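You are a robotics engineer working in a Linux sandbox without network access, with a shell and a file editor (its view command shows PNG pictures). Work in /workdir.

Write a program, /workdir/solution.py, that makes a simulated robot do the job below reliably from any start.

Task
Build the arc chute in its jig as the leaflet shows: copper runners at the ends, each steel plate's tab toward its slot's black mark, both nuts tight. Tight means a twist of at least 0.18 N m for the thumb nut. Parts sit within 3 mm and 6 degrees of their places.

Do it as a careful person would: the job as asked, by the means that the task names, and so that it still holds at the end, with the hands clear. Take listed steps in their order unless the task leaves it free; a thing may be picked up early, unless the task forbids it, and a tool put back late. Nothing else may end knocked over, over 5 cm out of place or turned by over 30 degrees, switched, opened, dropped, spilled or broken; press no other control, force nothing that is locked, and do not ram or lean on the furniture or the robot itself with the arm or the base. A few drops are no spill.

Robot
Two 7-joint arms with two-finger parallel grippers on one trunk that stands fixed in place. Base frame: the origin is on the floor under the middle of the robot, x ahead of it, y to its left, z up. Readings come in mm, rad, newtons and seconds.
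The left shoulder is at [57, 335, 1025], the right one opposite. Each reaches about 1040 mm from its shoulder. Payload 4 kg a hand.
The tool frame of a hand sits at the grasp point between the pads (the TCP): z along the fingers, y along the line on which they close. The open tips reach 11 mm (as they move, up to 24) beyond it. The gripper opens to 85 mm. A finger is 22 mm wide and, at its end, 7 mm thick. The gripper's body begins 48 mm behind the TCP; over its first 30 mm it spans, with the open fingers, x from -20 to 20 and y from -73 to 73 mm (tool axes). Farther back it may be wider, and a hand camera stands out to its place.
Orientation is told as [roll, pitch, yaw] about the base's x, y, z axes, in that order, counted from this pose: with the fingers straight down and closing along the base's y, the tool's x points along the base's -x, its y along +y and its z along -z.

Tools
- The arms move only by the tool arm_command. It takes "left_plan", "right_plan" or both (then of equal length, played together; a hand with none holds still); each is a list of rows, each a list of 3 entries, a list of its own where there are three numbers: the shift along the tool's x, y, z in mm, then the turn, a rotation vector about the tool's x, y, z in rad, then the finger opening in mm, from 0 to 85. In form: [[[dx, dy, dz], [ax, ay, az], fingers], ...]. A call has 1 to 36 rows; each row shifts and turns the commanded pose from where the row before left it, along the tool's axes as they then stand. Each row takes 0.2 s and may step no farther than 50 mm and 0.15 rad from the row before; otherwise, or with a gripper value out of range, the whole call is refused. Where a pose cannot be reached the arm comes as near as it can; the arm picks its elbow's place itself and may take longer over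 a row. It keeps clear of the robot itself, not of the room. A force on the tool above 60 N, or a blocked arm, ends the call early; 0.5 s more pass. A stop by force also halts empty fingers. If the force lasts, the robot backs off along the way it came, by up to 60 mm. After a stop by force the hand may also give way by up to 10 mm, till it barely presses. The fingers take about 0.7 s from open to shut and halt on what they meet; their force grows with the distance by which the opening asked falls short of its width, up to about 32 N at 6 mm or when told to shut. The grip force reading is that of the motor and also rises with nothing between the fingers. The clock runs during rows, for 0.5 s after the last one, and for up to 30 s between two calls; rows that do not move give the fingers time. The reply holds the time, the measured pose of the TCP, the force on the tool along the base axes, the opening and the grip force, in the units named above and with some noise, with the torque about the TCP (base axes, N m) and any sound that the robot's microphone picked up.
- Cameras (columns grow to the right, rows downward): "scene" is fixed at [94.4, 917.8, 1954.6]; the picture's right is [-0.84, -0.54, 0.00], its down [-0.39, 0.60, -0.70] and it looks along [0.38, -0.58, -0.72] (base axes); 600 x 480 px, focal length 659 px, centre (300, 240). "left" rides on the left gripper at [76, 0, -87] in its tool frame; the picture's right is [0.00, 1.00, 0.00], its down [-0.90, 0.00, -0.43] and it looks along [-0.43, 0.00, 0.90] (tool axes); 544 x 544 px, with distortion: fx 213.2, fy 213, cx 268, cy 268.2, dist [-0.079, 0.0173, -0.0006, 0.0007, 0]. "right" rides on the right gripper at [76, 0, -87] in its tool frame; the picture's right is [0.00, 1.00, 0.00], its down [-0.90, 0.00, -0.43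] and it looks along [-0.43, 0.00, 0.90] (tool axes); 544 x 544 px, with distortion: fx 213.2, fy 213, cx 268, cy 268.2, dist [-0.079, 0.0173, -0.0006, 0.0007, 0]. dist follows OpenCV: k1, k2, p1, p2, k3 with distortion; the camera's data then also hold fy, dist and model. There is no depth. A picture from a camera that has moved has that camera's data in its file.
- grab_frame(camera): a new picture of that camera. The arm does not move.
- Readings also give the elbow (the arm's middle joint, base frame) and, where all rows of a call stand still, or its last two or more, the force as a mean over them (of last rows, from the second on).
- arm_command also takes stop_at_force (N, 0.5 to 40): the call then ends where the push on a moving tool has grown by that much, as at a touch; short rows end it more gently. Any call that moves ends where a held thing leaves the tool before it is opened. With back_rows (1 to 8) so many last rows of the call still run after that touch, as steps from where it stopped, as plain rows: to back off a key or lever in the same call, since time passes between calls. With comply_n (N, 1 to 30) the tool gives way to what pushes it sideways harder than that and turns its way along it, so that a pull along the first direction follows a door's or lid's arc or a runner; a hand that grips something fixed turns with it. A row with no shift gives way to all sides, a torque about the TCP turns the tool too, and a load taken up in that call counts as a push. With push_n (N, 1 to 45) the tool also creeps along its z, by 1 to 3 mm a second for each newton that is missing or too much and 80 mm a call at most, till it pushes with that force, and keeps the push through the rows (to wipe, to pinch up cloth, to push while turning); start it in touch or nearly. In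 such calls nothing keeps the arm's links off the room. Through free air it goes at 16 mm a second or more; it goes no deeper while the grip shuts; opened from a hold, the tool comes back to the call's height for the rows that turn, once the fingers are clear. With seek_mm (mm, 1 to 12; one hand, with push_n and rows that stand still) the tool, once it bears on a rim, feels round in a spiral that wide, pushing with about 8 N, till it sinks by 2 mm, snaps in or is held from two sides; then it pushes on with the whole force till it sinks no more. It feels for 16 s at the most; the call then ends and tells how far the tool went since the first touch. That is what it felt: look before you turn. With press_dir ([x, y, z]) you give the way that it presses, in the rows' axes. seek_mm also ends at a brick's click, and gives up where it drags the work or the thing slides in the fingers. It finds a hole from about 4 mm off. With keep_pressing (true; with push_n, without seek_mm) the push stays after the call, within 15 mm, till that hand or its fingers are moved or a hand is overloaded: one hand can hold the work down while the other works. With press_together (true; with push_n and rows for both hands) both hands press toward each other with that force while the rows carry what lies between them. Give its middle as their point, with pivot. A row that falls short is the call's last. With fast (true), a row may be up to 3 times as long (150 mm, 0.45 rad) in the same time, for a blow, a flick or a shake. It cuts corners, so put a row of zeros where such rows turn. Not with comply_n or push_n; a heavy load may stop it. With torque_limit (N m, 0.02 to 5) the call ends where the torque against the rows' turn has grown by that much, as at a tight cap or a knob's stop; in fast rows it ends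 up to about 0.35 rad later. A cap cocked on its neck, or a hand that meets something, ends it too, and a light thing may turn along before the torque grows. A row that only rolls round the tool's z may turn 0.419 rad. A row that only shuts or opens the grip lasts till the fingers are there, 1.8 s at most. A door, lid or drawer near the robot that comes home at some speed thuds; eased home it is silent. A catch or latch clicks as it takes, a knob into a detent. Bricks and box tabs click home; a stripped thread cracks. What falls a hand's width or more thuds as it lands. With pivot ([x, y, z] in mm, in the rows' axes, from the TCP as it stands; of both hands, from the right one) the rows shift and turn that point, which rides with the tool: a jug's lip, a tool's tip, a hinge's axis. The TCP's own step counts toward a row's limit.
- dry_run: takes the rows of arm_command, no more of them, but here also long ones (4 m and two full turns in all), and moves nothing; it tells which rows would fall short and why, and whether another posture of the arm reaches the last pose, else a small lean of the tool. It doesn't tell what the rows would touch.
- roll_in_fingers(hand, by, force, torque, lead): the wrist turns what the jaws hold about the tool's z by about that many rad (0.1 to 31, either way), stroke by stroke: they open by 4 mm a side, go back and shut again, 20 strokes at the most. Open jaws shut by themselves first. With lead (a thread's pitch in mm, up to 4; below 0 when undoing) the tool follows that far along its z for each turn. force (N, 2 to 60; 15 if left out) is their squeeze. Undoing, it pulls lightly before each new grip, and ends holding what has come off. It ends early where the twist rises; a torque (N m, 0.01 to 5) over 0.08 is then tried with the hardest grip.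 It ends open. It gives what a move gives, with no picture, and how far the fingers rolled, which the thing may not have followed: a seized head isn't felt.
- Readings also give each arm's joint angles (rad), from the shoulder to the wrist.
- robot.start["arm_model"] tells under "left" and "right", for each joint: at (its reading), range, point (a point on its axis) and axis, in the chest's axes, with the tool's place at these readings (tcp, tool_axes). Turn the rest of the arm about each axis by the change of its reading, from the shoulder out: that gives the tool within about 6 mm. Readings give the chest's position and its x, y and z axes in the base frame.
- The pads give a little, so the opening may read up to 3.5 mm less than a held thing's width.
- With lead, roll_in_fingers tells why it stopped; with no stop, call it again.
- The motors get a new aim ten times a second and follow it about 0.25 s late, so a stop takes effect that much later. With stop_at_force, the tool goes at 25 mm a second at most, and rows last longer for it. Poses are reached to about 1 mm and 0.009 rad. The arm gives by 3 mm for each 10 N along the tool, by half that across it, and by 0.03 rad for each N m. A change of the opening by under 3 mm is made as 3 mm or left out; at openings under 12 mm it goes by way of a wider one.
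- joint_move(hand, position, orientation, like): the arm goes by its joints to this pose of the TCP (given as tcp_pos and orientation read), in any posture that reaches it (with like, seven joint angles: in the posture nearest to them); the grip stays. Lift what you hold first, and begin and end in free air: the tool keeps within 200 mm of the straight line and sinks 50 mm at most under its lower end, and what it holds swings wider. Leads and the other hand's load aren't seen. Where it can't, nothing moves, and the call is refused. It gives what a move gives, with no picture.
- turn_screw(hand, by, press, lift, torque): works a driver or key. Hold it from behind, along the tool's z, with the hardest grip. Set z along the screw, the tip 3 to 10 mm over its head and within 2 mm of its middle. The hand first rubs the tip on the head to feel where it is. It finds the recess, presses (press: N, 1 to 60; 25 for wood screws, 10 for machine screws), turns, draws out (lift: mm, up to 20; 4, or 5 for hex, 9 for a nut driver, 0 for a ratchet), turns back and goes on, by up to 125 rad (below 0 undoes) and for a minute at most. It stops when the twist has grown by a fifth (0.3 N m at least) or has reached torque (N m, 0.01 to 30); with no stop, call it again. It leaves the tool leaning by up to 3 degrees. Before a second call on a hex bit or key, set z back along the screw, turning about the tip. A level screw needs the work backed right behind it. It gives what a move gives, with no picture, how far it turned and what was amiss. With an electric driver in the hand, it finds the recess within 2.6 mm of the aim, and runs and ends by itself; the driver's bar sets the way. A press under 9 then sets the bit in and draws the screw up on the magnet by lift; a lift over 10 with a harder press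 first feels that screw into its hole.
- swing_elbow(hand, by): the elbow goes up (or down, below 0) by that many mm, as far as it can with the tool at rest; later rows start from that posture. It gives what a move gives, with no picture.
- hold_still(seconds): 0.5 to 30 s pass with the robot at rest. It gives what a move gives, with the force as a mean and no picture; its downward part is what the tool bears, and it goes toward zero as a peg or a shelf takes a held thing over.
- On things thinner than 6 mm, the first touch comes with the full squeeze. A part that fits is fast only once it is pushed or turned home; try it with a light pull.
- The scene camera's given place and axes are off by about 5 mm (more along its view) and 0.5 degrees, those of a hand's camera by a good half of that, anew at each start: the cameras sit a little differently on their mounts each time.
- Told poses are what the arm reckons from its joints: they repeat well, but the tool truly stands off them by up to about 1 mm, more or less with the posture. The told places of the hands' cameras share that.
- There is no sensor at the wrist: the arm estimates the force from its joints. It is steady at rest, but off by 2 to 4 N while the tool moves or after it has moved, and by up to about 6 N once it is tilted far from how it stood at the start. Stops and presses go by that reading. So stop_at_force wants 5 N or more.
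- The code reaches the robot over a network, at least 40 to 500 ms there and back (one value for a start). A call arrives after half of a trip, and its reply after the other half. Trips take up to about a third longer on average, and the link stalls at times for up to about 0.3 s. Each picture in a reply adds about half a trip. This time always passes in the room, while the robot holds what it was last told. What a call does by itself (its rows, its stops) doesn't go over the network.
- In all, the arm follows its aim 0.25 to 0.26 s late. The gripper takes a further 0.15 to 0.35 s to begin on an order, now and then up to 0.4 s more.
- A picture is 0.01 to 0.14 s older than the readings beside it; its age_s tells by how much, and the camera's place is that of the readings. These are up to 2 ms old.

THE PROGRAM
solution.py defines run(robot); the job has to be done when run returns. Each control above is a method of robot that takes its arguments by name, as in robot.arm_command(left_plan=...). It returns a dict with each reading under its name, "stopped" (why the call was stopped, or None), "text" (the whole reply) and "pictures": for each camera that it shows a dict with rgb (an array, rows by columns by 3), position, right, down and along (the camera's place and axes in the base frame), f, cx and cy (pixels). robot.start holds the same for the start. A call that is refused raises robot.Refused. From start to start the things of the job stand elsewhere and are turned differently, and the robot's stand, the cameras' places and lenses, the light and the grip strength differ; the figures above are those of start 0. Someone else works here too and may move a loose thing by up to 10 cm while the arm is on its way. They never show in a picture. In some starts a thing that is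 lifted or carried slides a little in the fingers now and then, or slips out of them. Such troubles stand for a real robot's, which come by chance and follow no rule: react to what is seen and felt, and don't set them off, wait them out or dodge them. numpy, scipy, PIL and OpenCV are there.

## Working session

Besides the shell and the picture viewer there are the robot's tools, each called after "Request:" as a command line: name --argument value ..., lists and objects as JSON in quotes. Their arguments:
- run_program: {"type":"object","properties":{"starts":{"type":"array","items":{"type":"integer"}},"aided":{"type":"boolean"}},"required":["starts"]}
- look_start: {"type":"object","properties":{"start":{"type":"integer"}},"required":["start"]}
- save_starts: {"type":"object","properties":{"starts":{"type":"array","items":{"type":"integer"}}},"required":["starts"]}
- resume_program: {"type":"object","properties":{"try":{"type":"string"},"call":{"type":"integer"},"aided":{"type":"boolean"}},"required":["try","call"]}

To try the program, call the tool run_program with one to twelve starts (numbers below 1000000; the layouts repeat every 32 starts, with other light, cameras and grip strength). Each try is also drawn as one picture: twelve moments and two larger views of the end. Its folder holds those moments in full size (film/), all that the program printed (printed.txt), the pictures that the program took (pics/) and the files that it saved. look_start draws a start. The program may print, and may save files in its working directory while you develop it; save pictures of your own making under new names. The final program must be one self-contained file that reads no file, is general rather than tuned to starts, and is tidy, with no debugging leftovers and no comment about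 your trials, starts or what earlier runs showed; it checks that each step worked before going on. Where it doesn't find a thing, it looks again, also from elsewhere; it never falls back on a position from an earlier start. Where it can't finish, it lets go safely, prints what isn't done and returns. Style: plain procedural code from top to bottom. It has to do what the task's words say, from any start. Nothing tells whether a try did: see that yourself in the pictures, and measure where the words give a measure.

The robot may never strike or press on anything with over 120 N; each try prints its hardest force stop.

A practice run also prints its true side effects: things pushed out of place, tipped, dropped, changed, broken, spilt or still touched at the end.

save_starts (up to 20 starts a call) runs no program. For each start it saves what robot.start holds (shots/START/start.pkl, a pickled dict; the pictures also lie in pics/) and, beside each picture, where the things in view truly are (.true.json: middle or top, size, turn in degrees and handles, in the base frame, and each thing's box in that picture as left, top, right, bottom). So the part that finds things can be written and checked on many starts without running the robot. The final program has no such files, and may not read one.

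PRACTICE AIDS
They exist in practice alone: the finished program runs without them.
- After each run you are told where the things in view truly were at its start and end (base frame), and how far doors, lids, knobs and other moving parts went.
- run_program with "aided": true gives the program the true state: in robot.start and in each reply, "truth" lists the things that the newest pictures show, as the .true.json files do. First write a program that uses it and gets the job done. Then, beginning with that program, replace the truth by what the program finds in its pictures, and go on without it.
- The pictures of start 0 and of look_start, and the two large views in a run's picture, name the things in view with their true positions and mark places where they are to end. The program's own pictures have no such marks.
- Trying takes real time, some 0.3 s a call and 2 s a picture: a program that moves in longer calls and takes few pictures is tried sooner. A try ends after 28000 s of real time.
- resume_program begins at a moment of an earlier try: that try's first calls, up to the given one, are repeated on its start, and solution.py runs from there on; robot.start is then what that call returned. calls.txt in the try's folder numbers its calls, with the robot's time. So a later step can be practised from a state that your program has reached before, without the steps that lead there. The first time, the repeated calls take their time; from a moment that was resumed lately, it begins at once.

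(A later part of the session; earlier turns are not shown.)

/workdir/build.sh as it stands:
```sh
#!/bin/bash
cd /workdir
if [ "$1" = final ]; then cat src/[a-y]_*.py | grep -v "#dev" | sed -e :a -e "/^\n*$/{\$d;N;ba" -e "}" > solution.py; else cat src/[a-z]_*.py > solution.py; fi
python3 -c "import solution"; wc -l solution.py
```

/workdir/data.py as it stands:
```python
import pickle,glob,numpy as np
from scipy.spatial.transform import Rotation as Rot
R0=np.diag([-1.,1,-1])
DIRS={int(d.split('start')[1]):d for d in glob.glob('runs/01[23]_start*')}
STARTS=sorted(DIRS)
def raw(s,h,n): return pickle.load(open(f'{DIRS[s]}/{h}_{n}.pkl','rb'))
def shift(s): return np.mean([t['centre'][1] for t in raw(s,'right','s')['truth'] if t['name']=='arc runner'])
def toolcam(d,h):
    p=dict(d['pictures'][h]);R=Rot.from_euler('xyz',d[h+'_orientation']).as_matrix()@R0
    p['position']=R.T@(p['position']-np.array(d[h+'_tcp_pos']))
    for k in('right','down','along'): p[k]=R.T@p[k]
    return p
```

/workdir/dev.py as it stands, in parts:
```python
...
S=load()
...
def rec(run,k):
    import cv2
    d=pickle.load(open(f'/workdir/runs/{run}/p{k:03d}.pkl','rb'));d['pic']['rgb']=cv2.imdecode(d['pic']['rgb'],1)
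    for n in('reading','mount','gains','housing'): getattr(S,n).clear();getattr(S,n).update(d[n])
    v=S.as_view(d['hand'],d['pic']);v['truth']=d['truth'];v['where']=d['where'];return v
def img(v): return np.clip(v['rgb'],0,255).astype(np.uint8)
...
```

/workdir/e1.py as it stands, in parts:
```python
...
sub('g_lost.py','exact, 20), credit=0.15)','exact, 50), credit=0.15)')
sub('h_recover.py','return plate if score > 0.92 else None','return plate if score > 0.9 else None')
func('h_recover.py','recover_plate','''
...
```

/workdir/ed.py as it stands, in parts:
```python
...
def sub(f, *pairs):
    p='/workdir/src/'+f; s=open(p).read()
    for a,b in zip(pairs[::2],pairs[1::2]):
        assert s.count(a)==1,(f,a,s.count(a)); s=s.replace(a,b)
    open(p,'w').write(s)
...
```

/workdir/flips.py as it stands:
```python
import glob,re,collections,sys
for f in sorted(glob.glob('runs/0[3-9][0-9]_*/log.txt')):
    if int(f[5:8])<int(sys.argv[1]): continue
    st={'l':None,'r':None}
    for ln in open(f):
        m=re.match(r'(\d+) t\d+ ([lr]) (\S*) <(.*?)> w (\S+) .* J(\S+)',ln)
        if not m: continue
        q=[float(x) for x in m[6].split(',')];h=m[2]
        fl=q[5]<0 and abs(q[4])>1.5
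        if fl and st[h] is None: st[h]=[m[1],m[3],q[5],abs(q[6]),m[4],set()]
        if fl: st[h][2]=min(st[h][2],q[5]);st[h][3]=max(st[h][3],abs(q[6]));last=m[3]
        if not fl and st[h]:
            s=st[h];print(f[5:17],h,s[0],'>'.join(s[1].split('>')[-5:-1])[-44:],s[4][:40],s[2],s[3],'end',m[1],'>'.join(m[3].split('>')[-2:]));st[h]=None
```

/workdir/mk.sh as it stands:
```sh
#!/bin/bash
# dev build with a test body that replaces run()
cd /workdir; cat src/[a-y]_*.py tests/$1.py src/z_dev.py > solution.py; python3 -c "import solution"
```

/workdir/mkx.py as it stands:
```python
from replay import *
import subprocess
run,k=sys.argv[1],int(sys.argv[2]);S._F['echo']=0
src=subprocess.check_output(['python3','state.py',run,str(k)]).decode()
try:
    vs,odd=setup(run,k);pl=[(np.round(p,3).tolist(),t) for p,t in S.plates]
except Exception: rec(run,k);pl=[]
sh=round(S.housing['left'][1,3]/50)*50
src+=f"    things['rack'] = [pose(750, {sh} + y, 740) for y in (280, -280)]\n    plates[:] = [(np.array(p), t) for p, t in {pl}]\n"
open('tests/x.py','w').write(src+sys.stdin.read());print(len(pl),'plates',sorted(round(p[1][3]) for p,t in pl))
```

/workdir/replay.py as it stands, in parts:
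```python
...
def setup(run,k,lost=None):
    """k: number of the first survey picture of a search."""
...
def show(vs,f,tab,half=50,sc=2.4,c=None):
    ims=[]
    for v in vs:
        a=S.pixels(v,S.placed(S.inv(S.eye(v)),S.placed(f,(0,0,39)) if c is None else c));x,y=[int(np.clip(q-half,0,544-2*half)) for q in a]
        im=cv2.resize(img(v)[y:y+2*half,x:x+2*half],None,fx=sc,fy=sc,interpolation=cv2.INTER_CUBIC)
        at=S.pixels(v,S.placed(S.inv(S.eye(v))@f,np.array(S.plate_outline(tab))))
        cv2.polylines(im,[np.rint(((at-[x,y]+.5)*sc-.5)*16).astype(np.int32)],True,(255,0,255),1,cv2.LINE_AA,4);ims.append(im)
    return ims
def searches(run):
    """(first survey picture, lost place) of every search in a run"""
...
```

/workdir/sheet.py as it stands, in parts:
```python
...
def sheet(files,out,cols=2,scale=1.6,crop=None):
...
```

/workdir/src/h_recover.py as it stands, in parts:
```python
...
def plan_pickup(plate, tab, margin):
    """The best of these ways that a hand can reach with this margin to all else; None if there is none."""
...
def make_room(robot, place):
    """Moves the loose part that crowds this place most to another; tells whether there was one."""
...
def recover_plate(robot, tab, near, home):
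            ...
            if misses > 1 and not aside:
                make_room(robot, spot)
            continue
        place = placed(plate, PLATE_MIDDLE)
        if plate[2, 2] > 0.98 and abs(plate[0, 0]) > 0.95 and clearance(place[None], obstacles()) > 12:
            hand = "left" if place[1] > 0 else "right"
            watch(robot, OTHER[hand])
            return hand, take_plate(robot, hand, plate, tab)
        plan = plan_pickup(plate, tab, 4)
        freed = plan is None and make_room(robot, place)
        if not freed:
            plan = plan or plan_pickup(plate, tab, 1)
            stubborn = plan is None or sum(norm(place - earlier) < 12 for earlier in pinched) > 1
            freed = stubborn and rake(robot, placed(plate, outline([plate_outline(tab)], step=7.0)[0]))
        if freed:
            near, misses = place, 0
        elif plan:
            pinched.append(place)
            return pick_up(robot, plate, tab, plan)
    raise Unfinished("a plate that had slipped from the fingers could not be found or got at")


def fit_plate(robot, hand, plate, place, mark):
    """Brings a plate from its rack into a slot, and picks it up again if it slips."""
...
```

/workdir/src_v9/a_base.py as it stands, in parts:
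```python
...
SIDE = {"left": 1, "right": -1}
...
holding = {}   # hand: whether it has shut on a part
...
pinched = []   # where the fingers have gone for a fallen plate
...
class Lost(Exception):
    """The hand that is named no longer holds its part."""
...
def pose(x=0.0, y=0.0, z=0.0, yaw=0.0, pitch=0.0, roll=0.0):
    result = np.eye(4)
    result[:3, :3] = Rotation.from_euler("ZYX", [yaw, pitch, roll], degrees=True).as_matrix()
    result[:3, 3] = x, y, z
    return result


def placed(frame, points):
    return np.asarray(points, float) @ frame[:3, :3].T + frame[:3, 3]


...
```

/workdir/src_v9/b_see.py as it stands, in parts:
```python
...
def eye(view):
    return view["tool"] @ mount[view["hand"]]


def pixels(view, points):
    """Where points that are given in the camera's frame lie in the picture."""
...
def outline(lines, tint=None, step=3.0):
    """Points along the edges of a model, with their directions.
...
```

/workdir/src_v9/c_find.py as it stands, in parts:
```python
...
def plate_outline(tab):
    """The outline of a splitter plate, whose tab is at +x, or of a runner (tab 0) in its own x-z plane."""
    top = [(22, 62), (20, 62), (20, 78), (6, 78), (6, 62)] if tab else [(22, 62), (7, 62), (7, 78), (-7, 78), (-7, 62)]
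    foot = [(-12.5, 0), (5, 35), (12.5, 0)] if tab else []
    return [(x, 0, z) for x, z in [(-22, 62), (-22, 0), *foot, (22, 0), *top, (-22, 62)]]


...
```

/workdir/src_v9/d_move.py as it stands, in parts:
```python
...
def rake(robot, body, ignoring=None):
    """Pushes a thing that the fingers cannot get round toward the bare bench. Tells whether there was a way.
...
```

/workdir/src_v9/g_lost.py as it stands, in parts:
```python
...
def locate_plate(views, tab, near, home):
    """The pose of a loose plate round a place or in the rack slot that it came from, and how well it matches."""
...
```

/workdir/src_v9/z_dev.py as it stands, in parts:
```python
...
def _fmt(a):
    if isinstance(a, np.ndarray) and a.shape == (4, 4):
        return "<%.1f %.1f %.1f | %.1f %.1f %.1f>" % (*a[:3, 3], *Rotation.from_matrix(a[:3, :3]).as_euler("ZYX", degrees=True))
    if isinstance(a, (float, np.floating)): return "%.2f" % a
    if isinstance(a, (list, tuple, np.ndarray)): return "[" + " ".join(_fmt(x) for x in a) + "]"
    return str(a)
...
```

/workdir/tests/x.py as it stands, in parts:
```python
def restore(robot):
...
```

```bash
cd /workdir; grep -v "PIC\|odd\|# find\|located\|refine\|# rack\|marks\|calibrate\|stock\|park>\|search_plate" runs/058_start146/log.txt | awk '$2 ~ /^t[0-9]/ {n=split($4,s,">"); print $1,$3,s[n-1]">"s[n],$5,$6,$7,$9,$10,$11,"w",$13,$21; next} {print substr($0,1,130)}' | sed -n 10,75p; for s in 137 139 144 145 146 147 148 149; do echo $s $(grep -c SABOT runs/058_start$s/log.txt) $(grep -c "# found" runs/058_start$s/log.txt) $(grep -c "NOTE refused\|NOTE short" runs/058_start$s/log.txt); done; python3 flips.py 58 | cut -c1-150
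```

```text
19 r travel>reach_for <712.6 29.6 904.8 90.1 -35.0 179.8> w 85.1 
21 r travel>reach_for <697.8 -119.8 894.6 89.8 -56.9 -179.7> w 30.0 
23 r travel>reach_for <722.7 -380.2 905.0 -0.2 -30.2 180.0> w 85.1 
25 l travel>reach_for <654.6 220.9 869.1 -90.1 -57.3 179.7> w 84.7 
26 r travel>reach_for <731.2 -295.5 848.4 -0.1 -30.0 180.0> w 14.4 
27 r fit_plate>take_plate <730.6 -295.8 832.0 -0.1 -30.0 180.0> w 14.4 
28 r fit_plate>take_plate <730.3 -296.2 812.8 -0.1 -30.0 180.0> w 6.7 
29 r seize>grip <730.6 -295.9 813.1 -0.1 -30.0 180.0> w 2.2 
30 r take_plate>reach_for <730.9 -296.6 844.2 -0.1 -29.9 180.0> w 2.2 
# SABOTAGE
31 r travel>reach_for <642.3 -180.3 870.2 0.0 -29.9 179.9> w 0.0 STOP
# LOST <642.3 -180.3 870.2 | 0.0 -29.9 179.9>
32 r fit_plate>grip <642.2 -180.3 870.2 0.0 -29.9 179.9> w 5.9 
33 r fit_plate>reach_for <642.2 -180.1 902.5 -0.0 -29.9 179.9> w 5.9 
# found <665.1 -221.7 750.5 | 2.1 1.4 -89.1> 1.53
# pickup 29.35 [right <666.0 -232.7 770.0 | 92.1 0.0 -178.6> 51.00 0 [0.00 0.00 28.00] 44]
56 r travel>reach_for <667.2 -232.4 814.2 92.0 -0.1 -178.8> w 50.7 
57 r recover_plate>pick_up <665.8 -232.3 777.7 92.0 -0.1 -178.7> w 50.7 
58 r recover_plate>pick_up <666.2 -232.5 768.1 92.0 -0.1 -178.7> w 50.7 
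# touched <0.2 0.2 1.9 | 0.1 0.1 -0.1>
59 r seize>grip <666.4 -232.1 769.1 92.0 0.0 -178.5> w 44.0 
60 r pick_up>reach_for <665.7 -232.5 829.2 92.0 -0.1 -178.6> w 44.0 
61 r travel>reach_for <616.5 -150.3 849.5 91.6 -12.3 -179.9> w 39.6 STOP
# LOST <616.5 -150.3 849.5 | 91.6 -12.3 -179.9>
62 r fit_plate>grip <616.6 -150.1 849.1 91.6 -12.4 180.0> w 85.1 
63 r fit_plate>reach_for <616.0 -150.3 882.0 91.6 -12.4 180.0> w 85.1 
# found <611.2 -206.8 749.6 | 1.6 -16.9 -86.8> 1.40
# pickup 21.05 [right <606.2 -217.9 766.9 | 91.6 0.0 163.1> 58 0 [0.00 -0.00 28.00] 44]
83 r travel>reach_for <594.2 -217.9 810.4 91.9 0.1 162.8> w 58.5 
84 r recover_plate>pick_up <603.7 -217.5 775.1 91.9 0.1 162.8> w 58.5 
85 r recover_plate>pick_up <606.1 -217.6 768.3 91.5 -0.1 163.2> w 58.5 STOP
# touched <0.4 0.3 -1.4 | 0.1 0.1 0.1>
86 r seize>grip <606.2 -217.1 770.3 91.5 -0.1 163.1> w 40.3 
# LOST <606.2 -217.1 770.3 | 91.5 -0.1 163.1>
87 r fit_plate>grip <606.0 -217.2 769.8 91.5 -0.1 163.3> w 85.1 
88 r fit_plate>reach_for <605.8 -218.0 800.8 91.5 -0.1 163.3> w 85.1 
# found <608.6 -205.4 748.1 | 6.2 -15.0 -89.2> 1.40
# pickup 20.30 [right <605.1 -216.8 765.6 | 96.2 0.0 165.0> 58 0 [0.00 0.00 28.00] 44]
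108 r travel>reach_for <593.3 -217.0 808.8 96.2 -0.2 164.9> w 58.5 
109 r recover_plate>pick_up <603.4 -216.3 773.8 96.3 -0.2 164.9> w 58.5 
110 r recover_plate>pick_up <604.6 -216.8 767.4 96.2 -0.1 165.2> w 58.1 STOP
# touched <0.1 0.0 -1.9 | 0.0 0.1 0.2>
111 r seize>grip <605.1 -216.7 770.1 96.2 0.1 165.0> w 40.3 
# LOST <605.1 -216.7 770.1 | 96.2 0.1 165.0>
112 r fit_plate>grip <604.8 -216.6 770.3 96.2 0.1 165.1> w 85.1 
113 r fit_plate>reach_for <604.9 -216.4 799.5 96.2 0.1 165.0> w 85.1 
114 r fit_plate>reach_for <604.8 -216.3 800.4 96.2 0.1 165.1> w 85.1 
# found <608.4 -205.1 747.7 | 6.2 -14.9 -88.7> 1.38
# pickup 21.08 [right <605.0 -216.5 765.2 | 96.2 0.0 165.1> 58 0 [0.00 0.00 28.00] 44]
136 r travel>reach_for <594.4 -216.8 808.0 96.4 0.1 165.0> w 58.5 
137 r recover_plate>pick_up <602.2 -217.9 772.4 96.4 0.1 165.1> w 58.5 
138 r recover_plate>pick_up <605.0 -216.8 767.2 96.1 0.1 165.4> w 58.5 STOP
# touched <-0.3 0.5 -2.0 | 0.1 -0.1 0.3>
139 r seize>grip <605.3 -216.4 770.0 96.2 0.1 165.4> w 40.7 
# LOST <605.3 -216.4 770.0 | 96.2 0.1 165.4>
140 r fit_plate>grip <605.3 -216.2 770.3 96.2 0.1 165.4> w 85.1 
141 r fit_plate>reach_for <604.7 -217.0 799.2 96.2 0.1 165.4> w 85.1 
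142 r fit_plate>reach_for <605.0 -215.9 800.1 96.2 0.0 165.4> w 85.1 
# found <608.4 -204.9 748.1 | 6.7 -15.8 -89.8> 1.39
# pickup 21.39 [right <604.8 -216.4 765.5 | 96.7 0.0 164.2> 58 0 [0.00 0.00 28.00] 44]
163 r travel>reach_for <594.0 -217.7 807.9 96.8 -0.1 164.2> w 58.5 
164 r travel>reach_for <592.6 -217.6 809.3 96.7 -0.1 164.2> w 58.5 
165 r recover_plate>pick_up <603.2 -216.3 773.0 96.7 -0.1 164.2> w 58.5 
166 r recover_plate>pick_up <604.5 -216.8 767.7 96.7 0.0 164.6> w 58.5 STOP
# touched <-0.4 0.2 -2.2 | 0.0 -0.0 0.3>
167 r seize>grip <604.9 -215.5 770.3 96.8 0.1 164.0> w 40.3 
137 3 11 0
139 5 7 0
144 4 6 0
145 4 8 0
146 1 13 0
147 4 17 0
148 6 8 0
149 4 9 1
058_start144 l 158 lay_down>set_down>carry_part>travel 539.4 348.0 813.3 | -90.2 -34.9 -179.6 -1.2 3.1 end 165 park>unwind
058_start144 l 520 bring>thread>carry_part>travel 625.3 -41.6 848.4 | -89.7 -34.9 179.8 -1.4 3.1 end 535 park>unwind
```

```bash
cd /workdir; grep "# found\|# pickup\|NOTE\|# plan" runs/058_start146/log.txt | cut -c1-125 | tail -22; grep -B3 -A4 "NOTE refused\|NOTE short" runs/058_start149/log.txt | cut -c1-220; cat > t19.py <<'E'
from replay import *
run='058_start146';ss=searches(run);ims=[]
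for k,lost,f,sc in (ss[1],ss[3]):
    vs,odd=setup(run,k);print([(t['centre'],t['tilt']) for t in odd])
    near=vs[1]['tool'][:2,3]-[30,60*S.SIDE[vs[1]['hand']]]
    p,sc=S.locate_plate(vs,0,near,S.pose(750,-295,745));print(near,S._fmt(p@S.pose(0,0,39)),sc)
    ims+=show(vs,p,0,half=50,sc=2.1)
sheet(ims,6)
E
python3 t19.py
```

```text
# found <608.6 -205.4 748.1 | 6.2 -15.0 -89.2> 1.40
# pickup 20.30 [right <605.1 -216.8 765.6 | 96.2 0.0 165.0> 58 0 [0.00 0.00 28.00] 44]
# found <608.4 -205.1 747.7 | 6.2 -14.9 -88.7> 1.38
# pickup 21.08 [right <605.0 -216.5 765.2 | 96.2 0.0 165.1> 58 0 [0.00 0.00 28.00] 44]
# found <608.4 -204.9 748.1 | 6.7 -15.8 -89.8> 1.39
# pickup 21.39 [right <604.8 -216.4 765.5 | 96.7 0.0 164.2> 58 0 [0.00 0.00 28.00] 44]
# found <608.3 -204.9 747.9 | 7.4 -15.5 -90.2> 1.39
# pickup 21.03 [right <604.9 -216.4 765.4 | 97.4 0.0 164.5> 58 0 [0.00 -0.00 28.00] 44]
# found <607.7 -204.9 749.0 | 7.4 -17.4 -89.7> 1.39
# pickup 22.32 [right <603.8 -216.5 766.2 | 97.4 0.0 162.6> 58 0 [0.00 0.00 28.00] 44]
# found <607.7 -204.8 749.0 | 8.0 -18.7 -89.1> 1.40
# pickup 23.63 [right <603.0 -216.5 767.5 | 98.0 0.0 161.3> 51.00 0 [0.00 0.00 28.00] 44]
# found <607.6 -205.1 748.8 | 8.3 -16.6 -90.5> 1.39
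# pickup 20.09 [right <604.0 -216.7 766.3 | 98.3 0.0 163.4> 58 0 [0.00 0.00 28.00] 44]
# found <608.0 -204.8 748.5 | 7.6 -17.3 -90.9> 1.40
# pickup 22.60 [right <604.0 -216.4 766.1 | 97.6 0.0 162.7> 58 0 [0.00 0.00 28.00] 44]
# found <609.2 -204.7 747.0 | 7.4 -13.6 -87.3> 1.38
# pickup 21.15 [right <606.4 -216.2 764.6 | 97.4 0.0 166.4> 58 0 [0.00 0.00 28.00] 44]
# found <608.6 -205.0 748.0 | 7.3 -13.4 -89.1> 1.38
# pickup 20.43 [right <605.9 -216.4 765.6 | 97.3 0.0 166.6> 58 0 [0.00 0.00 28.00] 44]
# found <606.8 -205.1 748.3 | 7.9 -15.4 -89.5> 1.39
# pickup 20.14 [right <603.5 -216.6 765.7 | 97.9 0.0 164.6> 58 0 [0.00 0.00 28.00] 44]
# odd {'left hand out of reach, approached as far as the arm can': 'row 2 (row 2: joint 4, 6 at its end (1 is at the shoulder); short by 19.0 mm and 0.017 rad)'}
103 t258 l fit_plates>fit_plate>fit_plate>recover_plate>survey>park>travel>reach_for <658.6 509.6 867.7 | 90.0 -0.1 -160.9> w 85.1 F [0.8, -0.1, 0.4] Tz -0.05 J-0.3,1.4,-1.1,0.0,1.1,2.1,-1.3  
104 t261 l fit_plates>fit_plate>fit_plate>recover_plate>survey>park>travel>reach_for <701.7 353.8 1004.9 | 35.9 -11.7 -177.2> w 85.1 F [0.0, 0.3, 0.1] Tz 0.13 J-0.3,1.0,-1.2,0.9,1.1,1.7,-1.1  
# NOTE short <510.0 270.0 1080.0 | 0.0 -25.0 180.0> [-0.33 0.99 -1.24 0.87 1.13 1.66 -1.09] [row 2 (row 2: joint 4, 6 at its end (1 is at the shoulder); short by 19.0 mm and 0.017 rad)]
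105 t262 l fit_plates>fit_plate>fit_plate>recover_plate>survey>park>travel>unwind <706.2 355.6 1050.6 | 36.1 -11.6 -177.4> w 85.1 F [-0.7, -1.6, -1.3] Tz -0.01 J-0.3,1.0,-1.2,0.7,1.1,1.8,-1.0  
106 t266 l fit_plates>fit_plate>fit_plate>recover_plate>survey>park>travel>unwind <509.6 270.1 1080.3 | 0.0 -25.3 -179.9> w 85.1 F [-0.7, -2.2, 0.0] Tz 0.3 J-0.2,0.1,-0.4,1.8,0.1,0.9,-0.3  
107 t267 l fit_plates>fit_plate>fit_plate>recover_plate>survey>park>travel>reach_for <510.3 269.7 1079.3 | 0.1 -24.7 179.9> w 85.1 F [-0.3, -1.9, 1.1] Tz 0.29 J-0.2,0.1,-0.4,1.8,0.1,0.9,-0.3  
108 t270 r fit_plates>fit_plate>fit_plate>recover_plate>survey>park>travel>reach_for <511.3 -270.0 1080.1 | -0.1 -25.2 -179.9> w 85.1 F [0.7, -0.9, 0.2] Tz 0.07 J-0.2,0.1,-0.4,1.8,0.1,0.9,-0.3  
[([611.0, -207.0, 749.0], 88)]
# located [0.58 1.40 1.40 0.82 0.67 1.39]
[ 616.9 -150.3] <611.2 -206.8 749.6 | 1.6 -16.9 -86.8> 1.3955710211020667
[([608.0, -206.0, 748.0], 90)]
# located [0.53 1.38 1.38 1.02 0.69 1.37]
[ 605.4 -216.4] <608.4 -205.2 747.8 | 6.2 -14.6 -88.7> 1.3829612621056004
```

View /workdir/v/a.png

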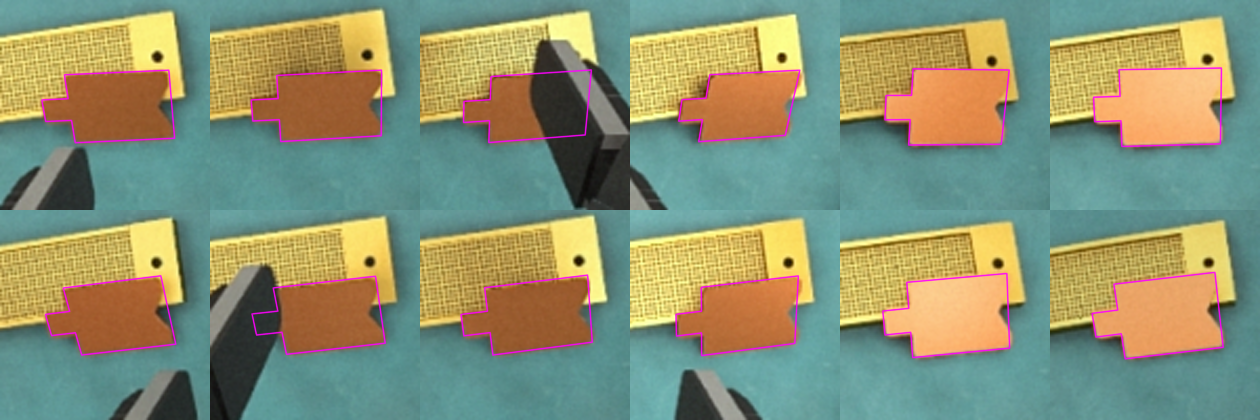

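```bash
cd /workdir; python3 - <<'E'
from ed import *
sub('h_recover.py','''        plan = plan_pickup(plate, tab, 4)
        freed = plan is None and make_room(robot, place)
        if not freed:
            plan = plan or plan_pickup(plate, tab, 1)
            stubborn = plan is None or sum(norm(place - earlier) < 12 for earlier in pinched) > 1
            freed = stubborn and rake(robot, placed(plate, outline([plate_outline(tab)], step=7.0)[0]))
        if freed:
            near, misses = place, 0
''','''        plan, stubborn = plan_pickup(plate, tab, 4), sum(norm(place - earlier) < 12 for earlier in pinched) > 1
        freed = (stubborn or not plan) and make_room(robot, place)
        if not freed:
            plan = plan or plan_pickup(plate, tab, 1)
            freed = (stubborn or not plan) and rake(robot, placed(plate, outline([plate_outline(tab)], step=7.0)[0]))
        if freed:
            near, misses = place, 0
            pinched.clear()
''')
E
grep -n "PIC" runs/058_start146/log.txt | grep survey | sed -n 7,10p | cut -c1-60
python3 mkx.py 058_start146 34 <<'E'
def run(robot):
    restore(robot); holding.update(left=False, right=False)
    pinched[:] = [np.array([608, -205, 748.])] * 2
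    take = take_plate
    def first(*a):
        globals()["take_plate"] = take
        raise Lost("right")
    globals()["take_plate"] = first
    globals()["watch"], w = (lambda *a: globals().update(watch=w)), watch
    fit_plate(robot, "right", pose(750, -295, 745), -65, 0)
    print("fitted")
E
./mk.sh x
```

```text
146:91 PIC p026 left fit_plates>fit_plate>fit_plate>recover_
147:92 PIC p027 right fit_plates>fit_plate>fit_plate>recover
183:117 PIC p034 left fit_plates>fit_plate>fit_plate>recover
184:118 PIC p035 right fit_plates>fit_plate>fit_plate>recove
13 plates [-275, -251, -231, -207, -185, -163, 265, 287, 309, 331, 351, 373, 395]
```

Request:
resume_program --try "058_start146" --call 114

```text
start 146: the program ran to its end; ended at 459 s after 82 calls; force stops 0; side effects: none; picture: runs/059_start146/film.png
truly, at the start (base frame, mm): arc runner middle [750.0, 395.0, 784.0], turned -90.0 degrees; splitter plate middle [750.0, 373.0, 784.0], turned -90.0 degrees; splitter plate middle [750.0, 351.0, 784.0], turned -90.0 degrees; splitter plate middle [750.0, 331.0, 784.0], turned -90.0 degrees; splitter plate middle [750.0, 309.0, 784.0], turned -90.0 degrees; splitter plate middle [750.0, 287.0, 784.0], turned -90.0 degrees; splitter plate middle [750.0, 265.0, 784.0], turned -90.0 degrees; splitter plate middle [750.0, -163.0, 784.0], turned -90.0 degrees; splitter plate middle [750.0, -185.0, 784.0], turned -90.0 degrees; splitter plate middle [750.0, -207.0, 784.0], turned -90.0 degrees; splitter plate middle [750.0, -231.0, 784.0], turned -90.0 degrees; splitter plate middle [750.0, -251.0, 784.0], turned -90.0 degrees; splitter plate middle [750.0, -275.0, 784.0], turned -90.0 degrees; arc runner middle [750.0, -295.0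, 784.0], turned -90.0 degrees; chute hood middle [566.0, 323.0, 759.0], turned 102.0 degrees; flame filter middle [631.0, -156.0, 744.0], turned 98.0 degrees
truly, at the end (base frame, mm): arc runner middle [750.0, 395.0, 784.0], turned -90.0 degrees; splitter plate middle [750.0, 373.0, 784.0], turned -90.0 degrees; splitter plate middle [750.0, 351.0, 784.0], turned -90.0 degrees; splitter plate middle [750.0, 331.0, 784.0], turned -90.0 degrees; splitter plate middle [750.0, 309.0, 784.0], turned -90.0 degrees; splitter plate middle [750.0, 287.0, 784.0], turned -90.0 degrees; splitter plate middle [750.0, 265.0, 784.0], turned -90.0 degrees; splitter plate middle [750.0, -163.0, 784.0], turned -90.0 degrees; splitter plate middle [750.0, -185.0, 784.0], turned -90.0 degrees; splitter plate middle [750.0, -207.0, 784.0], turned -90.0 degrees; splitter plate middle [750.0, -231.0, 784.0], turned -90.0 degrees; splitter plate middle [750.0, -251.0, 784.0], turned -90.0 degrees; splitter plate middle [750.0, -275.0, 784.0], turned -90.0 degrees; arc runner middle [725.0, -15.0, 791.0], turned -90.0 degrees; chute hood middle [566.0, 323.0, 759.0], turned 102.0 degrees; flame filter middle [619.0, -380.0, 744.0], turned 30.0 degrees
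fitted
```

```bash
cd /workdir; rm -rf src_v9; cp -r src src_v9; ./build.sh final; cp solution.py v/final_v9.py; ./mk.sh all
```

```text
1559 solution.py
```

Request:
run_program --starts '[150,151,152,153,154,155,156,157]' --aided true

```text
start 150: the program ran to its end; ended at 2105 s after 883 calls; force stops 0; side effects: none; picture: runs/060_start150/film.png
truly, at the start (base frame, mm): arc runner middle [750.0, 295.0, 784.0], turned -90.0 degrees; splitter plate middle [750.0, 273.0, 784.0], turned -90.0 degrees; splitter plate middle [750.0, 251.0, 784.0], turned -90.0 degrees; splitter plate middle [750.0, 231.0, 784.0], turned -90.0 degrees; splitter plate middle [750.0, 209.0, 784.0], turned -90.0 degrees; splitter plate middle [750.0, 187.0, 784.0], turned -90.0 degrees; splitter plate middle [750.0, 165.0, 784.0], turned -90.0 degrees; splitter plate middle [750.0, -263.0, 784.0], turned -90.0 degrees; splitter plate middle [750.0, -285.0, 784.0], turned -90.0 degrees; splitter plate middle [750.0, -307.0, 784.0], turned -90.0 degrees; splitter plate middle [750.0, -331.0, 784.0], turned -90.0 degrees; splitter plate middle [750.0, -351.0, 784.0], turned -90.0 degrees; splitter plate middle [750.0, -375.0, 784.0], turned -90.0 degrees; arc runner middle [750.0, -395.0, 784.0], turned -90.0 degrees; chute hood middle [601.0, 269.0, 759.0], turned -173.0 degrees; flame filter middle [587.0, -262.0, 744.0], turned 121.0 degrees
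truly, at the end (base frame, mm): chute hood middle [725.0, -50.0, 812.0], turned 90.0 degrees; flame filter middle [725.0, -50.0, 836.0], turned -90.0 degrees; vent grille middle [726.0, -50.0, 846.0], turned -90.0 degrees; thumb nut middle [725.0, 32.0, 860.0], turned -107.0 degrees; thumb nut middle [725.0, -134.0, 860.0], turned 177.0 degrees
The arc chute is built and both nuts are tight.

start 151: the program ran to its end; ended at 2169 s after 909 calls; force stops 0; side effects: none; picture: runs/060_start151/film.png
truly, at the start (base frame, mm): arc runner middle [750.0, 395.0, 784.0], turned -90.0 degrees; splitter plate middle [750.0, 373.0, 784.0], turned -90.0 degrees; splitter plate middle [750.0, 351.0, 784.0], turned -90.0 degrees; splitter plate middle [750.0, 331.0, 784.0], turned -90.0 degrees; splitter plate middle [750.0, 309.0, 784.0], turned -90.0 degrees; splitter plate middle [750.0, 287.0, 784.0], turned -90.0 degrees; splitter plate middle [750.0, 265.0, 784.0], turned -90.0 degrees; splitter plate middle [750.0, -163.0, 784.0], turned -90.0 degrees; splitter plate middle [750.0, -185.0, 784.0], turned -90.0 degrees; splitter plate middle [750.0, -207.0, 784.0], turned -90.0 degrees; splitter plate middle [750.0, -231.0, 784.0], turned -90.0 degrees; splitter plate middle [750.0, -251.0, 784.0], turned -90.0 degrees; splitter plate middle [750.0, -275.0, 784.0], turned -90.0 degrees; arc runner middle [750.0, -295.0, 784.0], turned -90.0 degrees; chute hood middle [603.0, 256.0, 759.0], turned 166.0 degrees; flame filter middle [564.0, -257.0, 744.0], turned 58.0 degrees
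truly, at the end (base frame, mm): chute hood middle [724.0, 50.0, 812.0], turned -90.0 degrees; flame filter middle [724.0, 51.0, 836.0], turned 90.0 degrees; vent grille middle [725.0, 49.0, 846.0], turned 90.0 degrees; thumb nut middle [725.0, 133.0, 860.0], turned 36.0 degrees; thumb nut middle [725.0, -33.0, 860.0], turned -21.0 degrees
The arc chute is built and both nuts are tight.

start 152: the program ran to its end; ended at 2473 s after 1022 calls; force stops 0; side effects: none; picture: runs/060_start152/film.png
truly, at the start (base frame, mm): arc runner middle [750.0, 295.0, 784.0], turned -90.0 degrees; splitter plate middle [750.0, 273.0, 784.0], turned -90.0 degrees; splitter plate middle [750.0, 251.0, 784.0], turned -90.0 degrees; splitter plate middle [750.0, 231.0, 784.0], turned -90.0 degrees; splitter plate middle [750.0, 209.0, 784.0], turned -90.0 degrees; splitter plate middle [750.0, 187.0, 784.0], turned -90.0 degrees; splitter plate middle [750.0, 165.0, 784.0], turned -90.0 degrees; splitter plate middle [750.0, -263.0, 784.0], turned -90.0 degrees; splitter plate middle [750.0, -285.0, 784.0], turned -90.0 degrees; splitter plate middle [750.0, -307.0, 784.0], turned -90.0 degrees; splitter plate middle [750.0, -331.0, 784.0], turned -90.0 degrees; splitter plate middle [750.0, -351.0, 784.0], turned -90.0 degrees; splitter plate middle [750.0, -375.0, 784.0], turned -90.0 degrees; arc runner middle [750.0, -395.0, 784.0], turned -90.0 degrees; chute hood middle [614.0, 130.0, 759.0], turned 96.0 degrees; flame filter middle [555.0, -443.0, 744.0], turned 100.0 degrees
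truly, at the end (base frame, mm): chute hood middle [725.0, -50.0, 812.0], turned 90.0 degrees; flame filter middle [724.0, -50.0, 836.0], turned -90.0 degrees; vent grille middle [725.0, -50.0, 846.0], turned 90.0 degrees; thumb nut middle [725.0, 32.0, 860.0], turned -75.0 degrees; thumb nut middle [725.0, -134.0, 860.0], turned -99.0 degrees
The arc chute is built and both nuts are tight.

start 153: the program ran to its end; ended at 1879 s after 724 calls; force stops 0; side effects: none; picture: runs/060_start153/film.png
truly, at the start (base frame, mm): arc runner middle [750.0, 345.0, 784.0], turned -90.0 degrees; splitter plate middle [750.0, 323.0, 784.0], turned -90.0 degrees; splitter plate middle [750.0, 301.0, 784.0], turned -90.0 degrees; splitter plate middle [750.0, 281.0, 784.0], turned -90.0 degrees; splitter plate middle [750.0, 259.0, 784.0], turned -90.0 degrees; splitter plate middle [750.0, 237.0, 784.0], turned -90.0 degrees; splitter plate middle [750.0, 215.0, 784.0], turned -90.0 degrees; splitter plate middle [750.0, -213.0, 784.0], turned -90.0 degrees; splitter plate middle [750.0, -235.0, 784.0], turned -90.0 degrees; splitter plate middle [750.0, -257.0, 784.0], turned -90.0 degrees; splitter plate middle [750.0, -281.0, 784.0], turned -90.0 degrees; splitter plate middle [750.0, -301.0, 784.0], turned -90.0 degrees; splitter plate middle [750.0, -325.0, 784.0], turned -90.0 degrees; arc runner middle [750.0, -345.0, 784.0], turned -90.0 degrees; chute hood middle [583.0, 225.0, 759.0], turned -166.0 degrees; flame filter middle [611.0, -393.0, 744.0], turned -113.0 degrees
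truly, at the end (base frame, mm): chute hood middle [726.0, 0.0, 812.0], turned 90.0 degrees; flame filter middle [726.0, 0.0, 836.0], turned -90.0 degrees; vent grille middle [716.0, -3.0, 868.0], turned 90.0 degrees; thumb nut middle [528.0, 403.0, 748.0], turned -98.0 degrees; thumb nut middle [771.0, -427.0, 748.0], turned 92.0 degrees
Stopped because the grille could not be found or picked up. Not done: grille, nuts.

start 154: the program ran to its end; ended at 2073 s after 808 calls; force stops 0; side effects: none; picture: runs/060_start154/film.png
truly, at the start (base frame, mm): arc runner middle [750.0, 345.0, 784.0], turned -90.0 degrees; splitter plate middle [750.0, 323.0, 784.0], turned -90.0 degrees; splitter plate middle [750.0, 301.0, 784.0], turned -90.0 degrees; splitter plate middle [750.0, 281.0, 784.0], turned -90.0 degrees; splitter plate middle [750.0, 259.0, 784.0], turned -90.0 degrees; splitter plate middle [750.0, 237.0, 784.0], turned -90.0 degrees; splitter plate middle [750.0, 215.0, 784.0], turned -90.0 degrees; splitter plate middle [750.0, -213.0, 784.0], turned -90.0 degrees; splitter plate middle [750.0, -235.0, 784.0], turned -90.0 degrees; splitter plate middle [750.0, -257.0, 784.0], turned -90.0 degrees; splitter plate middle [750.0, -281.0, 784.0], turned -90.0 degrees; splitter plate middle [750.0, -301.0, 784.0], turned -90.0 degrees; splitter plate middle [750.0, -325.0, 784.0], turned -90.0 degrees; arc runner middle [750.0, -345.0, 784.0], turned -90.0 degrees; chute hood middle [549.0, 235.0, 759.0], turned 101.0 degrees; flame filter middle [600.0, -201.0, 744.0], turned 25.0 degrees
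truly, at the end (base frame, mm): chute hood middle [724.0, 0.0, 812.0], turned 90.0 degrees; flame filter middle [725.0, 0.0, 836.0], turned 90.0 degrees; vent grille middle [725.0, -1.0, 846.0], turned 90.0 degrees; thumb nut middle [725.0, 82.0, 860.0], turned -161.0 degrees; thumb nut middle [725.0, -84.0, 860.0], turned -81.0 degrees
The arc chute is built and both nuts are tight.

start 155: the program ran to its end; ended at 1619 s after 674 calls; force stops 0; side effects: none; picture: runs/060_start155/film.png
truly, at the start (base frame, mm): arc runner middle [750.0, 295.0, 784.0], turned -90.0 degrees; splitter plate middle [750.0, 273.0, 784.0], turned -90.0 degrees; splitter plate middle [750.0, 251.0, 784.0], turned -90.0 degrees; splitter plate middle [750.0, 231.0, 784.0], turned -90.0 degrees; splitter plate middle [750.0, 209.0, 784.0], turned -90.0 degrees; splitter plate middle [750.0, 187.0, 784.0], turned -90.0 degrees; splitter plate middle [750.0, 165.0, 784.0], turned -90.0 degrees; splitter plate middle [750.0, -263.0, 784.0], turned -90.0 degrees; splitter plate middle [750.0, -285.0, 784.0], turned -90.0 degrees; splitter plate middle [750.0, -307.0, 784.0], turned -90.0 degrees; splitter plate middle [750.0, -331.0, 784.0], turned -90.0 degrees; splitter plate middle [750.0, -351.0, 784.0], turned -90.0 degrees; splitter plate middle [750.0, -375.0, 784.0], turned -90.0 degrees; arc runner middle [750.0, -395.0, 784.0], turned -90.0 degrees; chute hood middle [601.0, 138.0, 759.0], turned -97.0 degrees; flame filter middle [579.0, -428.0, 744.0], turned 130.0 degrees
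truly, at the end (base frame, mm): chute hood middle [725.0, -50.0, 812.0], turned -90.0 degrees; flame filter middle [725.0, -50.0, 836.0], turned -90.0 degrees; vent grille middle [725.0, -50.0, 846.0], turned 90.0 degrees; thumb nut middle [725.0, 33.0, 860.0], turned -58.0 degrees; thumb nut middle [725.0, -133.0, 860.0], turned 37.0 degrees
The arc chute is built and both nuts are tight.

start 156: the program ran to its end; ended at 1546 s after 602 calls; force stops 0; side effects: none; picture: runs/060_start156/film.png
truly, at the start (base frame, mm): arc runner middle [750.0, 345.0, 784.0], turned -90.0 degrees; splitter plate middle [750.0, 323.0, 784.0], turned -90.0 degrees; splitter plate middle [750.0, 301.0, 784.0], turned -90.0 degrees; splitter plate middle [750.0, 281.0, 784.0], turned -90.0 degrees; splitter plate middle [750.0, 259.0, 784.0], turned -90.0 degrees; splitter plate middle [750.0, 237.0, 784.0], turned -90.0 degrees; splitter plate middle [750.0, 215.0, 784.0], turned -90.0 degrees; splitter plate middle [750.0, -213.0, 784.0], turned -90.0 degrees; splitter plate middle [750.0, -235.0, 784.0], turned -90.0 degrees; splitter plate middle [750.0, -257.0, 784.0], turned -90.0 degrees; splitter plate middle [750.0, -281.0, 784.0], turned -90.0 degrees; splitter plate middle [750.0, -301.0, 784.0], turned -90.0 degrees; splitter plate middle [750.0, -325.0, 784.0], turned -90.0 degrees; arc runner middle [750.0, -345.0, 784.0], turned -90.0 degrees; chute hood middle [572.0, 243.0, 759.0], turned 57.0 degrees; flame filter middle [592.0, -316.0, 744.0], turned -60.0 degrees
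truly, at the end (base frame, mm): arc runner middle [725.0, 64.0, 791.0], turned -90.0 degrees; splitter plate middle [725.0, -46.0, 791.0], turned 90.0 degrees; splitter plate middle [726.0, -26.0, 791.0], turned 90.0 degrees; splitter plate middle [725.0, -5.0, 791.0], turned 90.0 degrees; splitter plate middle [725.0, 15.0, 791.0], turned 90.0 degrees; splitter plate middle [726.0, 34.0, 791.0], turned 90.0 degrees; splitter plate middle [725.0, 55.0, 791.0], turned 90.0 degrees; splitter plate middle [726.0, -55.0, 791.0], turned -90.0 degrees; splitter plate middle [725.0, -35.0, 791.0], turned -90.0 degrees; splitter plate middle [726.0, -15.0, 791.0], turned -90.0 degrees; splitter plate middle [725.0, 4.0, 791.0], turned -90.0 degrees; splitter plate middle [726.0, 24.0, 791.0], turned -90.0 degrees; splitter plate middle [726.0, 45.0, 791.0], turned -90.0 degrees; arc runner middle [726.0, -65.0, 791.0], turned -90.0 degrees; chute hood middle [610.0, 76.0, 780.0], turned -48.0 degrees; flame filter middle [592.0, -316.0, 744.0], turned -60.0 degrees
Stopped because the hood could not be found or picked up. Not done: hood, filter, grille, nuts.

start 157: the program ran to its end; ended at 2474 s after 983 calls; force stops 0; side effects: none; picture: runs/060_start157/film.png
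truly, at the start (base frame, mm): arc runner middle [750.0, 345.0, 784.0], turned -90.0 degrees; splitter plate middle [750.0, 323.0, 784.0], turned -90.0 degrees; splitter plate middle [750.0, 301.0, 784.0], turned -90.0 degrees; splitter plate middle [750.0, 281.0, 784.0], turned -90.0 degrees; splitter plate middle [750.0, 259.0, 784.0], turned -90.0 degrees; splitter plate middle [750.0, 237.0, 784.0], turned -90.0 degrees; splitter plate middle [750.0, 215.0, 784.0], turned -90.0 degrees; splitter plate middle [750.0, -213.0, 784.0], turned -90.0 degrees; splitter plate middle [750.0, -235.0, 784.0], turned -90.0 degrees; splitter plate middle [750.0, -257.0, 784.0], turned -90.0 degrees; splitter plate middle [750.0, -281.0, 784.0], turned -90.0 degrees; splitter plate middle [750.0, -301.0, 784.0], turned -90.0 degrees; splitter plate middle [750.0, -325.0, 784.0], turned -90.0 degrees; arc runner middle [750.0, -345.0, 784.0], turned -90.0 degrees; chute hood middle [833.0, 451.0, 759.0], turned 158.0 degrees; flame filter middle [640.0, -538.0, 744.0], turned 38.0 degrees
truly, at the end (base frame, mm): chute hood middle [724.0, 0.0, 812.0], turned 90.0 degrees; flame filter middle [724.0, 0.0, 836.0], turned 90.0 degrees; vent grille middle [725.0, 0.0, 846.0], turned 90.0 degrees; thumb nut middle [725.0, 82.0, 860.0], turned 76.0 degrees; thumb nut middle [725.0, -84.0, 860.0], turned -143.0 degrees
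The arc chute is built and both nuts are tight.
```

```bash
cd /workdir; for s in 153 156; do echo == $s; n=$(grep -n SABOT runs/060_start$s/log.txt | tail -1 | cut -d: -f1); tail -n +$((n-1)) runs/060_start$s/log.txt | grep -v "odd\|# find [nl]\|park>\|survey" | awk '$2 ~ /^t[0-9]/ {n=split($4,s,">"); print $1,$3,s[n-1]">"s[n],$5,$6,$7,$9,$10,"w",$13,$21; next} {print substr($0,1,120)}' | head -32; done; python3 - <<'E'
from dev import *
import cv2
ims=[]
for run,c in (('060_start153',(716,-3,868)),('060_start156',(610,76,780))):
    ks=sorted(int(f[-7:-4]) for f in glob.glob(f'runs/{run}/p*.pkl'))
    sv=[v for v in (rec(run,k) for k in ks[-14:]) if 'survey' in v['where']][-4:]
    print([(t['name'],t['centre'],t['tilt'],t['yaw']) for t in sv[-1]['truth'] if 'hood' in t['name'] or 'grille' in t['name']])
    for v in sv:
        a=S.pixels(v,S.placed(S.inv(S.eye(v)),np.array(c,float)));x,y=[int(np.clip(q-80,0,544-160)) for q in a]
        ims.append(cv2.resize(img(v)[y:y+160,x:x+160],None,fx=2,fy=2,interpolation=cv2.INTER_CUBIC))
sheet(ims,4)
E
```

```text
== 153
662 l travel>reach_for <623.6 7.5 793.6 -90.0 -34.8 w 56.0 
# SABOTAGE
663 l travel>reach_for <721.2 6.4 908.3 -89.6 -34.9 w 12.1 STOP
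# LOST grille <721.2 6.4 908.3 | -89.6 -34.9 179.1>
664 l bring>grip <718.3 5.7 907.6 -89.2 -34.9 w 70.0 
665 l bring>reach_for <723.1 7.9 954.1 -89.9 -34.7 w 70.0 
666 l bring>reach_for <721.0 6.8 956.8 -89.4 -35.0 w 70.0 
667 l travel>reach_for <726.7 3.5 907.7 -90.2 -34.9 w 48.1 
668 l travel>reach_for <725.5 3.5 908.7 -90.2 -34.9 w 48.1 
669 l stack>press <725.3 2.2 867.4 -89.7 -34.9 w 48.1 
# pressed [725.10 0.18 852.00] True -8.09
670 l press>reach_for <724.8 3.2 931.8 -90.2 -35.0 w 48.1 
# find grille <725.0 -2.5 840.0 | -87.0 0.0 0.0> 0.43
# plan grille <725.0 -2.5 840.0 | -87.0 0.0 0.0> 7.12 [left <0.0 0.0 0.0 | 0.0 0.0 0.0> 0 35 78.00 True]
686 l travel>reach_for <724.2 4.9 977.4 -87.4 -34.9 w 84.8 
687 PIC p132 left stack>bring>bring>take>grasp
# refine [6.16 0.89 2.47] 0.17
# find grille <730.0 -2.5 840.0 | -87.0 0.0 0.0> 0.45
# plan grille <730.0 -2.5 840.0 | -87.0 0.0 0.0> 8.59 [left <0.0 0.0 0.0 | 0.0 0.0 0.0> 0 40 78.00 True]
701 l travel>reach_for <730.1 6.1 976.8 -86.7 -40.0 w 84.8 
702 PIC p139 left stack>bring>bring>take>grasp
# refine [-1.51 3.36 -2.93] 0.40
# UNFINISHED the grille could not be found or picked up
== 156
# carry hood 100
# SABOTAGE
488 l travel>reach_for <613.2 52.7 883.2 -60.7 -34.7 w 0.0 STOP
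# LOST hood <613.2 52.7 883.2 | -60.7 -34.7 179.6>
489 l bring>grip <613.2 52.7 883.2 -60.7 -34.7 w 70.7 
490 l bring>reach_for <612.4 52.6 933.5 -60.7 -34.7 w 70.7 
# find hood <610.0 75.0 740.0 | -48.0 0.0 0.0> 0.52
# find filter <592.5 -315.0 740.0 | -60.0 0.0 0.0> 0.99
# find grille <562.5 -55.0 740.0 | 45.0 0.0 0.0> 0.53
# plan hood <610.0 75.0 740.0 | -48.0 0.0 0.0> 4.76 [left <0.0 0.0 0.0 | 0.0 0.0 0.0> 0 35 78.00 True]
499 l travel>reach_for <603.4 80.2 897.8 -48.2 -34.8 w 85.0 
500 l travel>reach_for <604.7 81.2 898.6 -47.9 -35.1 w 85.0 
501 PIC p078 left stack>bring>bring>take>grasp
# refine [-1.96 6.09 -0.06] 0.35
# find hood <610.0 75.0 740.0 | -48.0 0.0 0.0> 0.52
# find filter <592.5 -315.0 740.0 | -60.0 0.0 0.0> 0.99
# find grille <562.5 -55.0 740.0 | 48.0 0.0 0.0> 0.52
# plan hood <610.0 75.0 740.0 | -48.0 0.0 0.0> 4.76 [left <0.0 0.0 0.0 | 0.0 0.0 0.0> 0 35 78.00 True]
507 l travel>reach_for <603.7 79.9 898.0 -48.0 -35.0 w 85.0 
508 PIC p081 left stack>bring>bring>take>grasp
# refine [-2.61 5.89 -0.06] 0.35
# find hood <607.5 72.5 740.0 | -48.0 0.0 0.0> 0.53
# find filter <620.0 -362.5 740.0 | -60.0 0.0 0.0> 0.58
# find grille <560.0 -57.5 740.0 | 45.0 0.0 0.0> 0.51
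# plan hood <607.5 72.5 740.0 | -48.0 0.0 0.0> 4.74 [left <0.0 0.0 0.0 | 0.0 0.0 0.0> 0 35 78.00 True]
514 l travel>reach_for <601.8 78.3 898.8 -48.1 -34.8 w 85.0 
515 PIC p084 left stack>bring>bring>take>grasp
# refine [3.56 -2.91 -1.53] 0.34
# find hood <607.5 77.5 740.0 | -51.0 0.0 0.0> 0.60
# find filter <592.5 -315.0 740.0 | -60.0 0.0 0.0> 0.95
# plan hood <607.5 77.5 740.0 | -51.0 0.0 0.0> 4.78 [left <0.0 0.0 0.0 | 0.0 0.0 0.0> 0 35 78.00 True]
522 l travel>reach_for <602.4 83.1 898.1 -51.1 -34.9 w 85.0 
[('chute hood', [726.0, 0.0, 812.0], 0, 90.0)]
[('chute hood', [610.0, 76.0, 780.0], 44, -49.0)]
```

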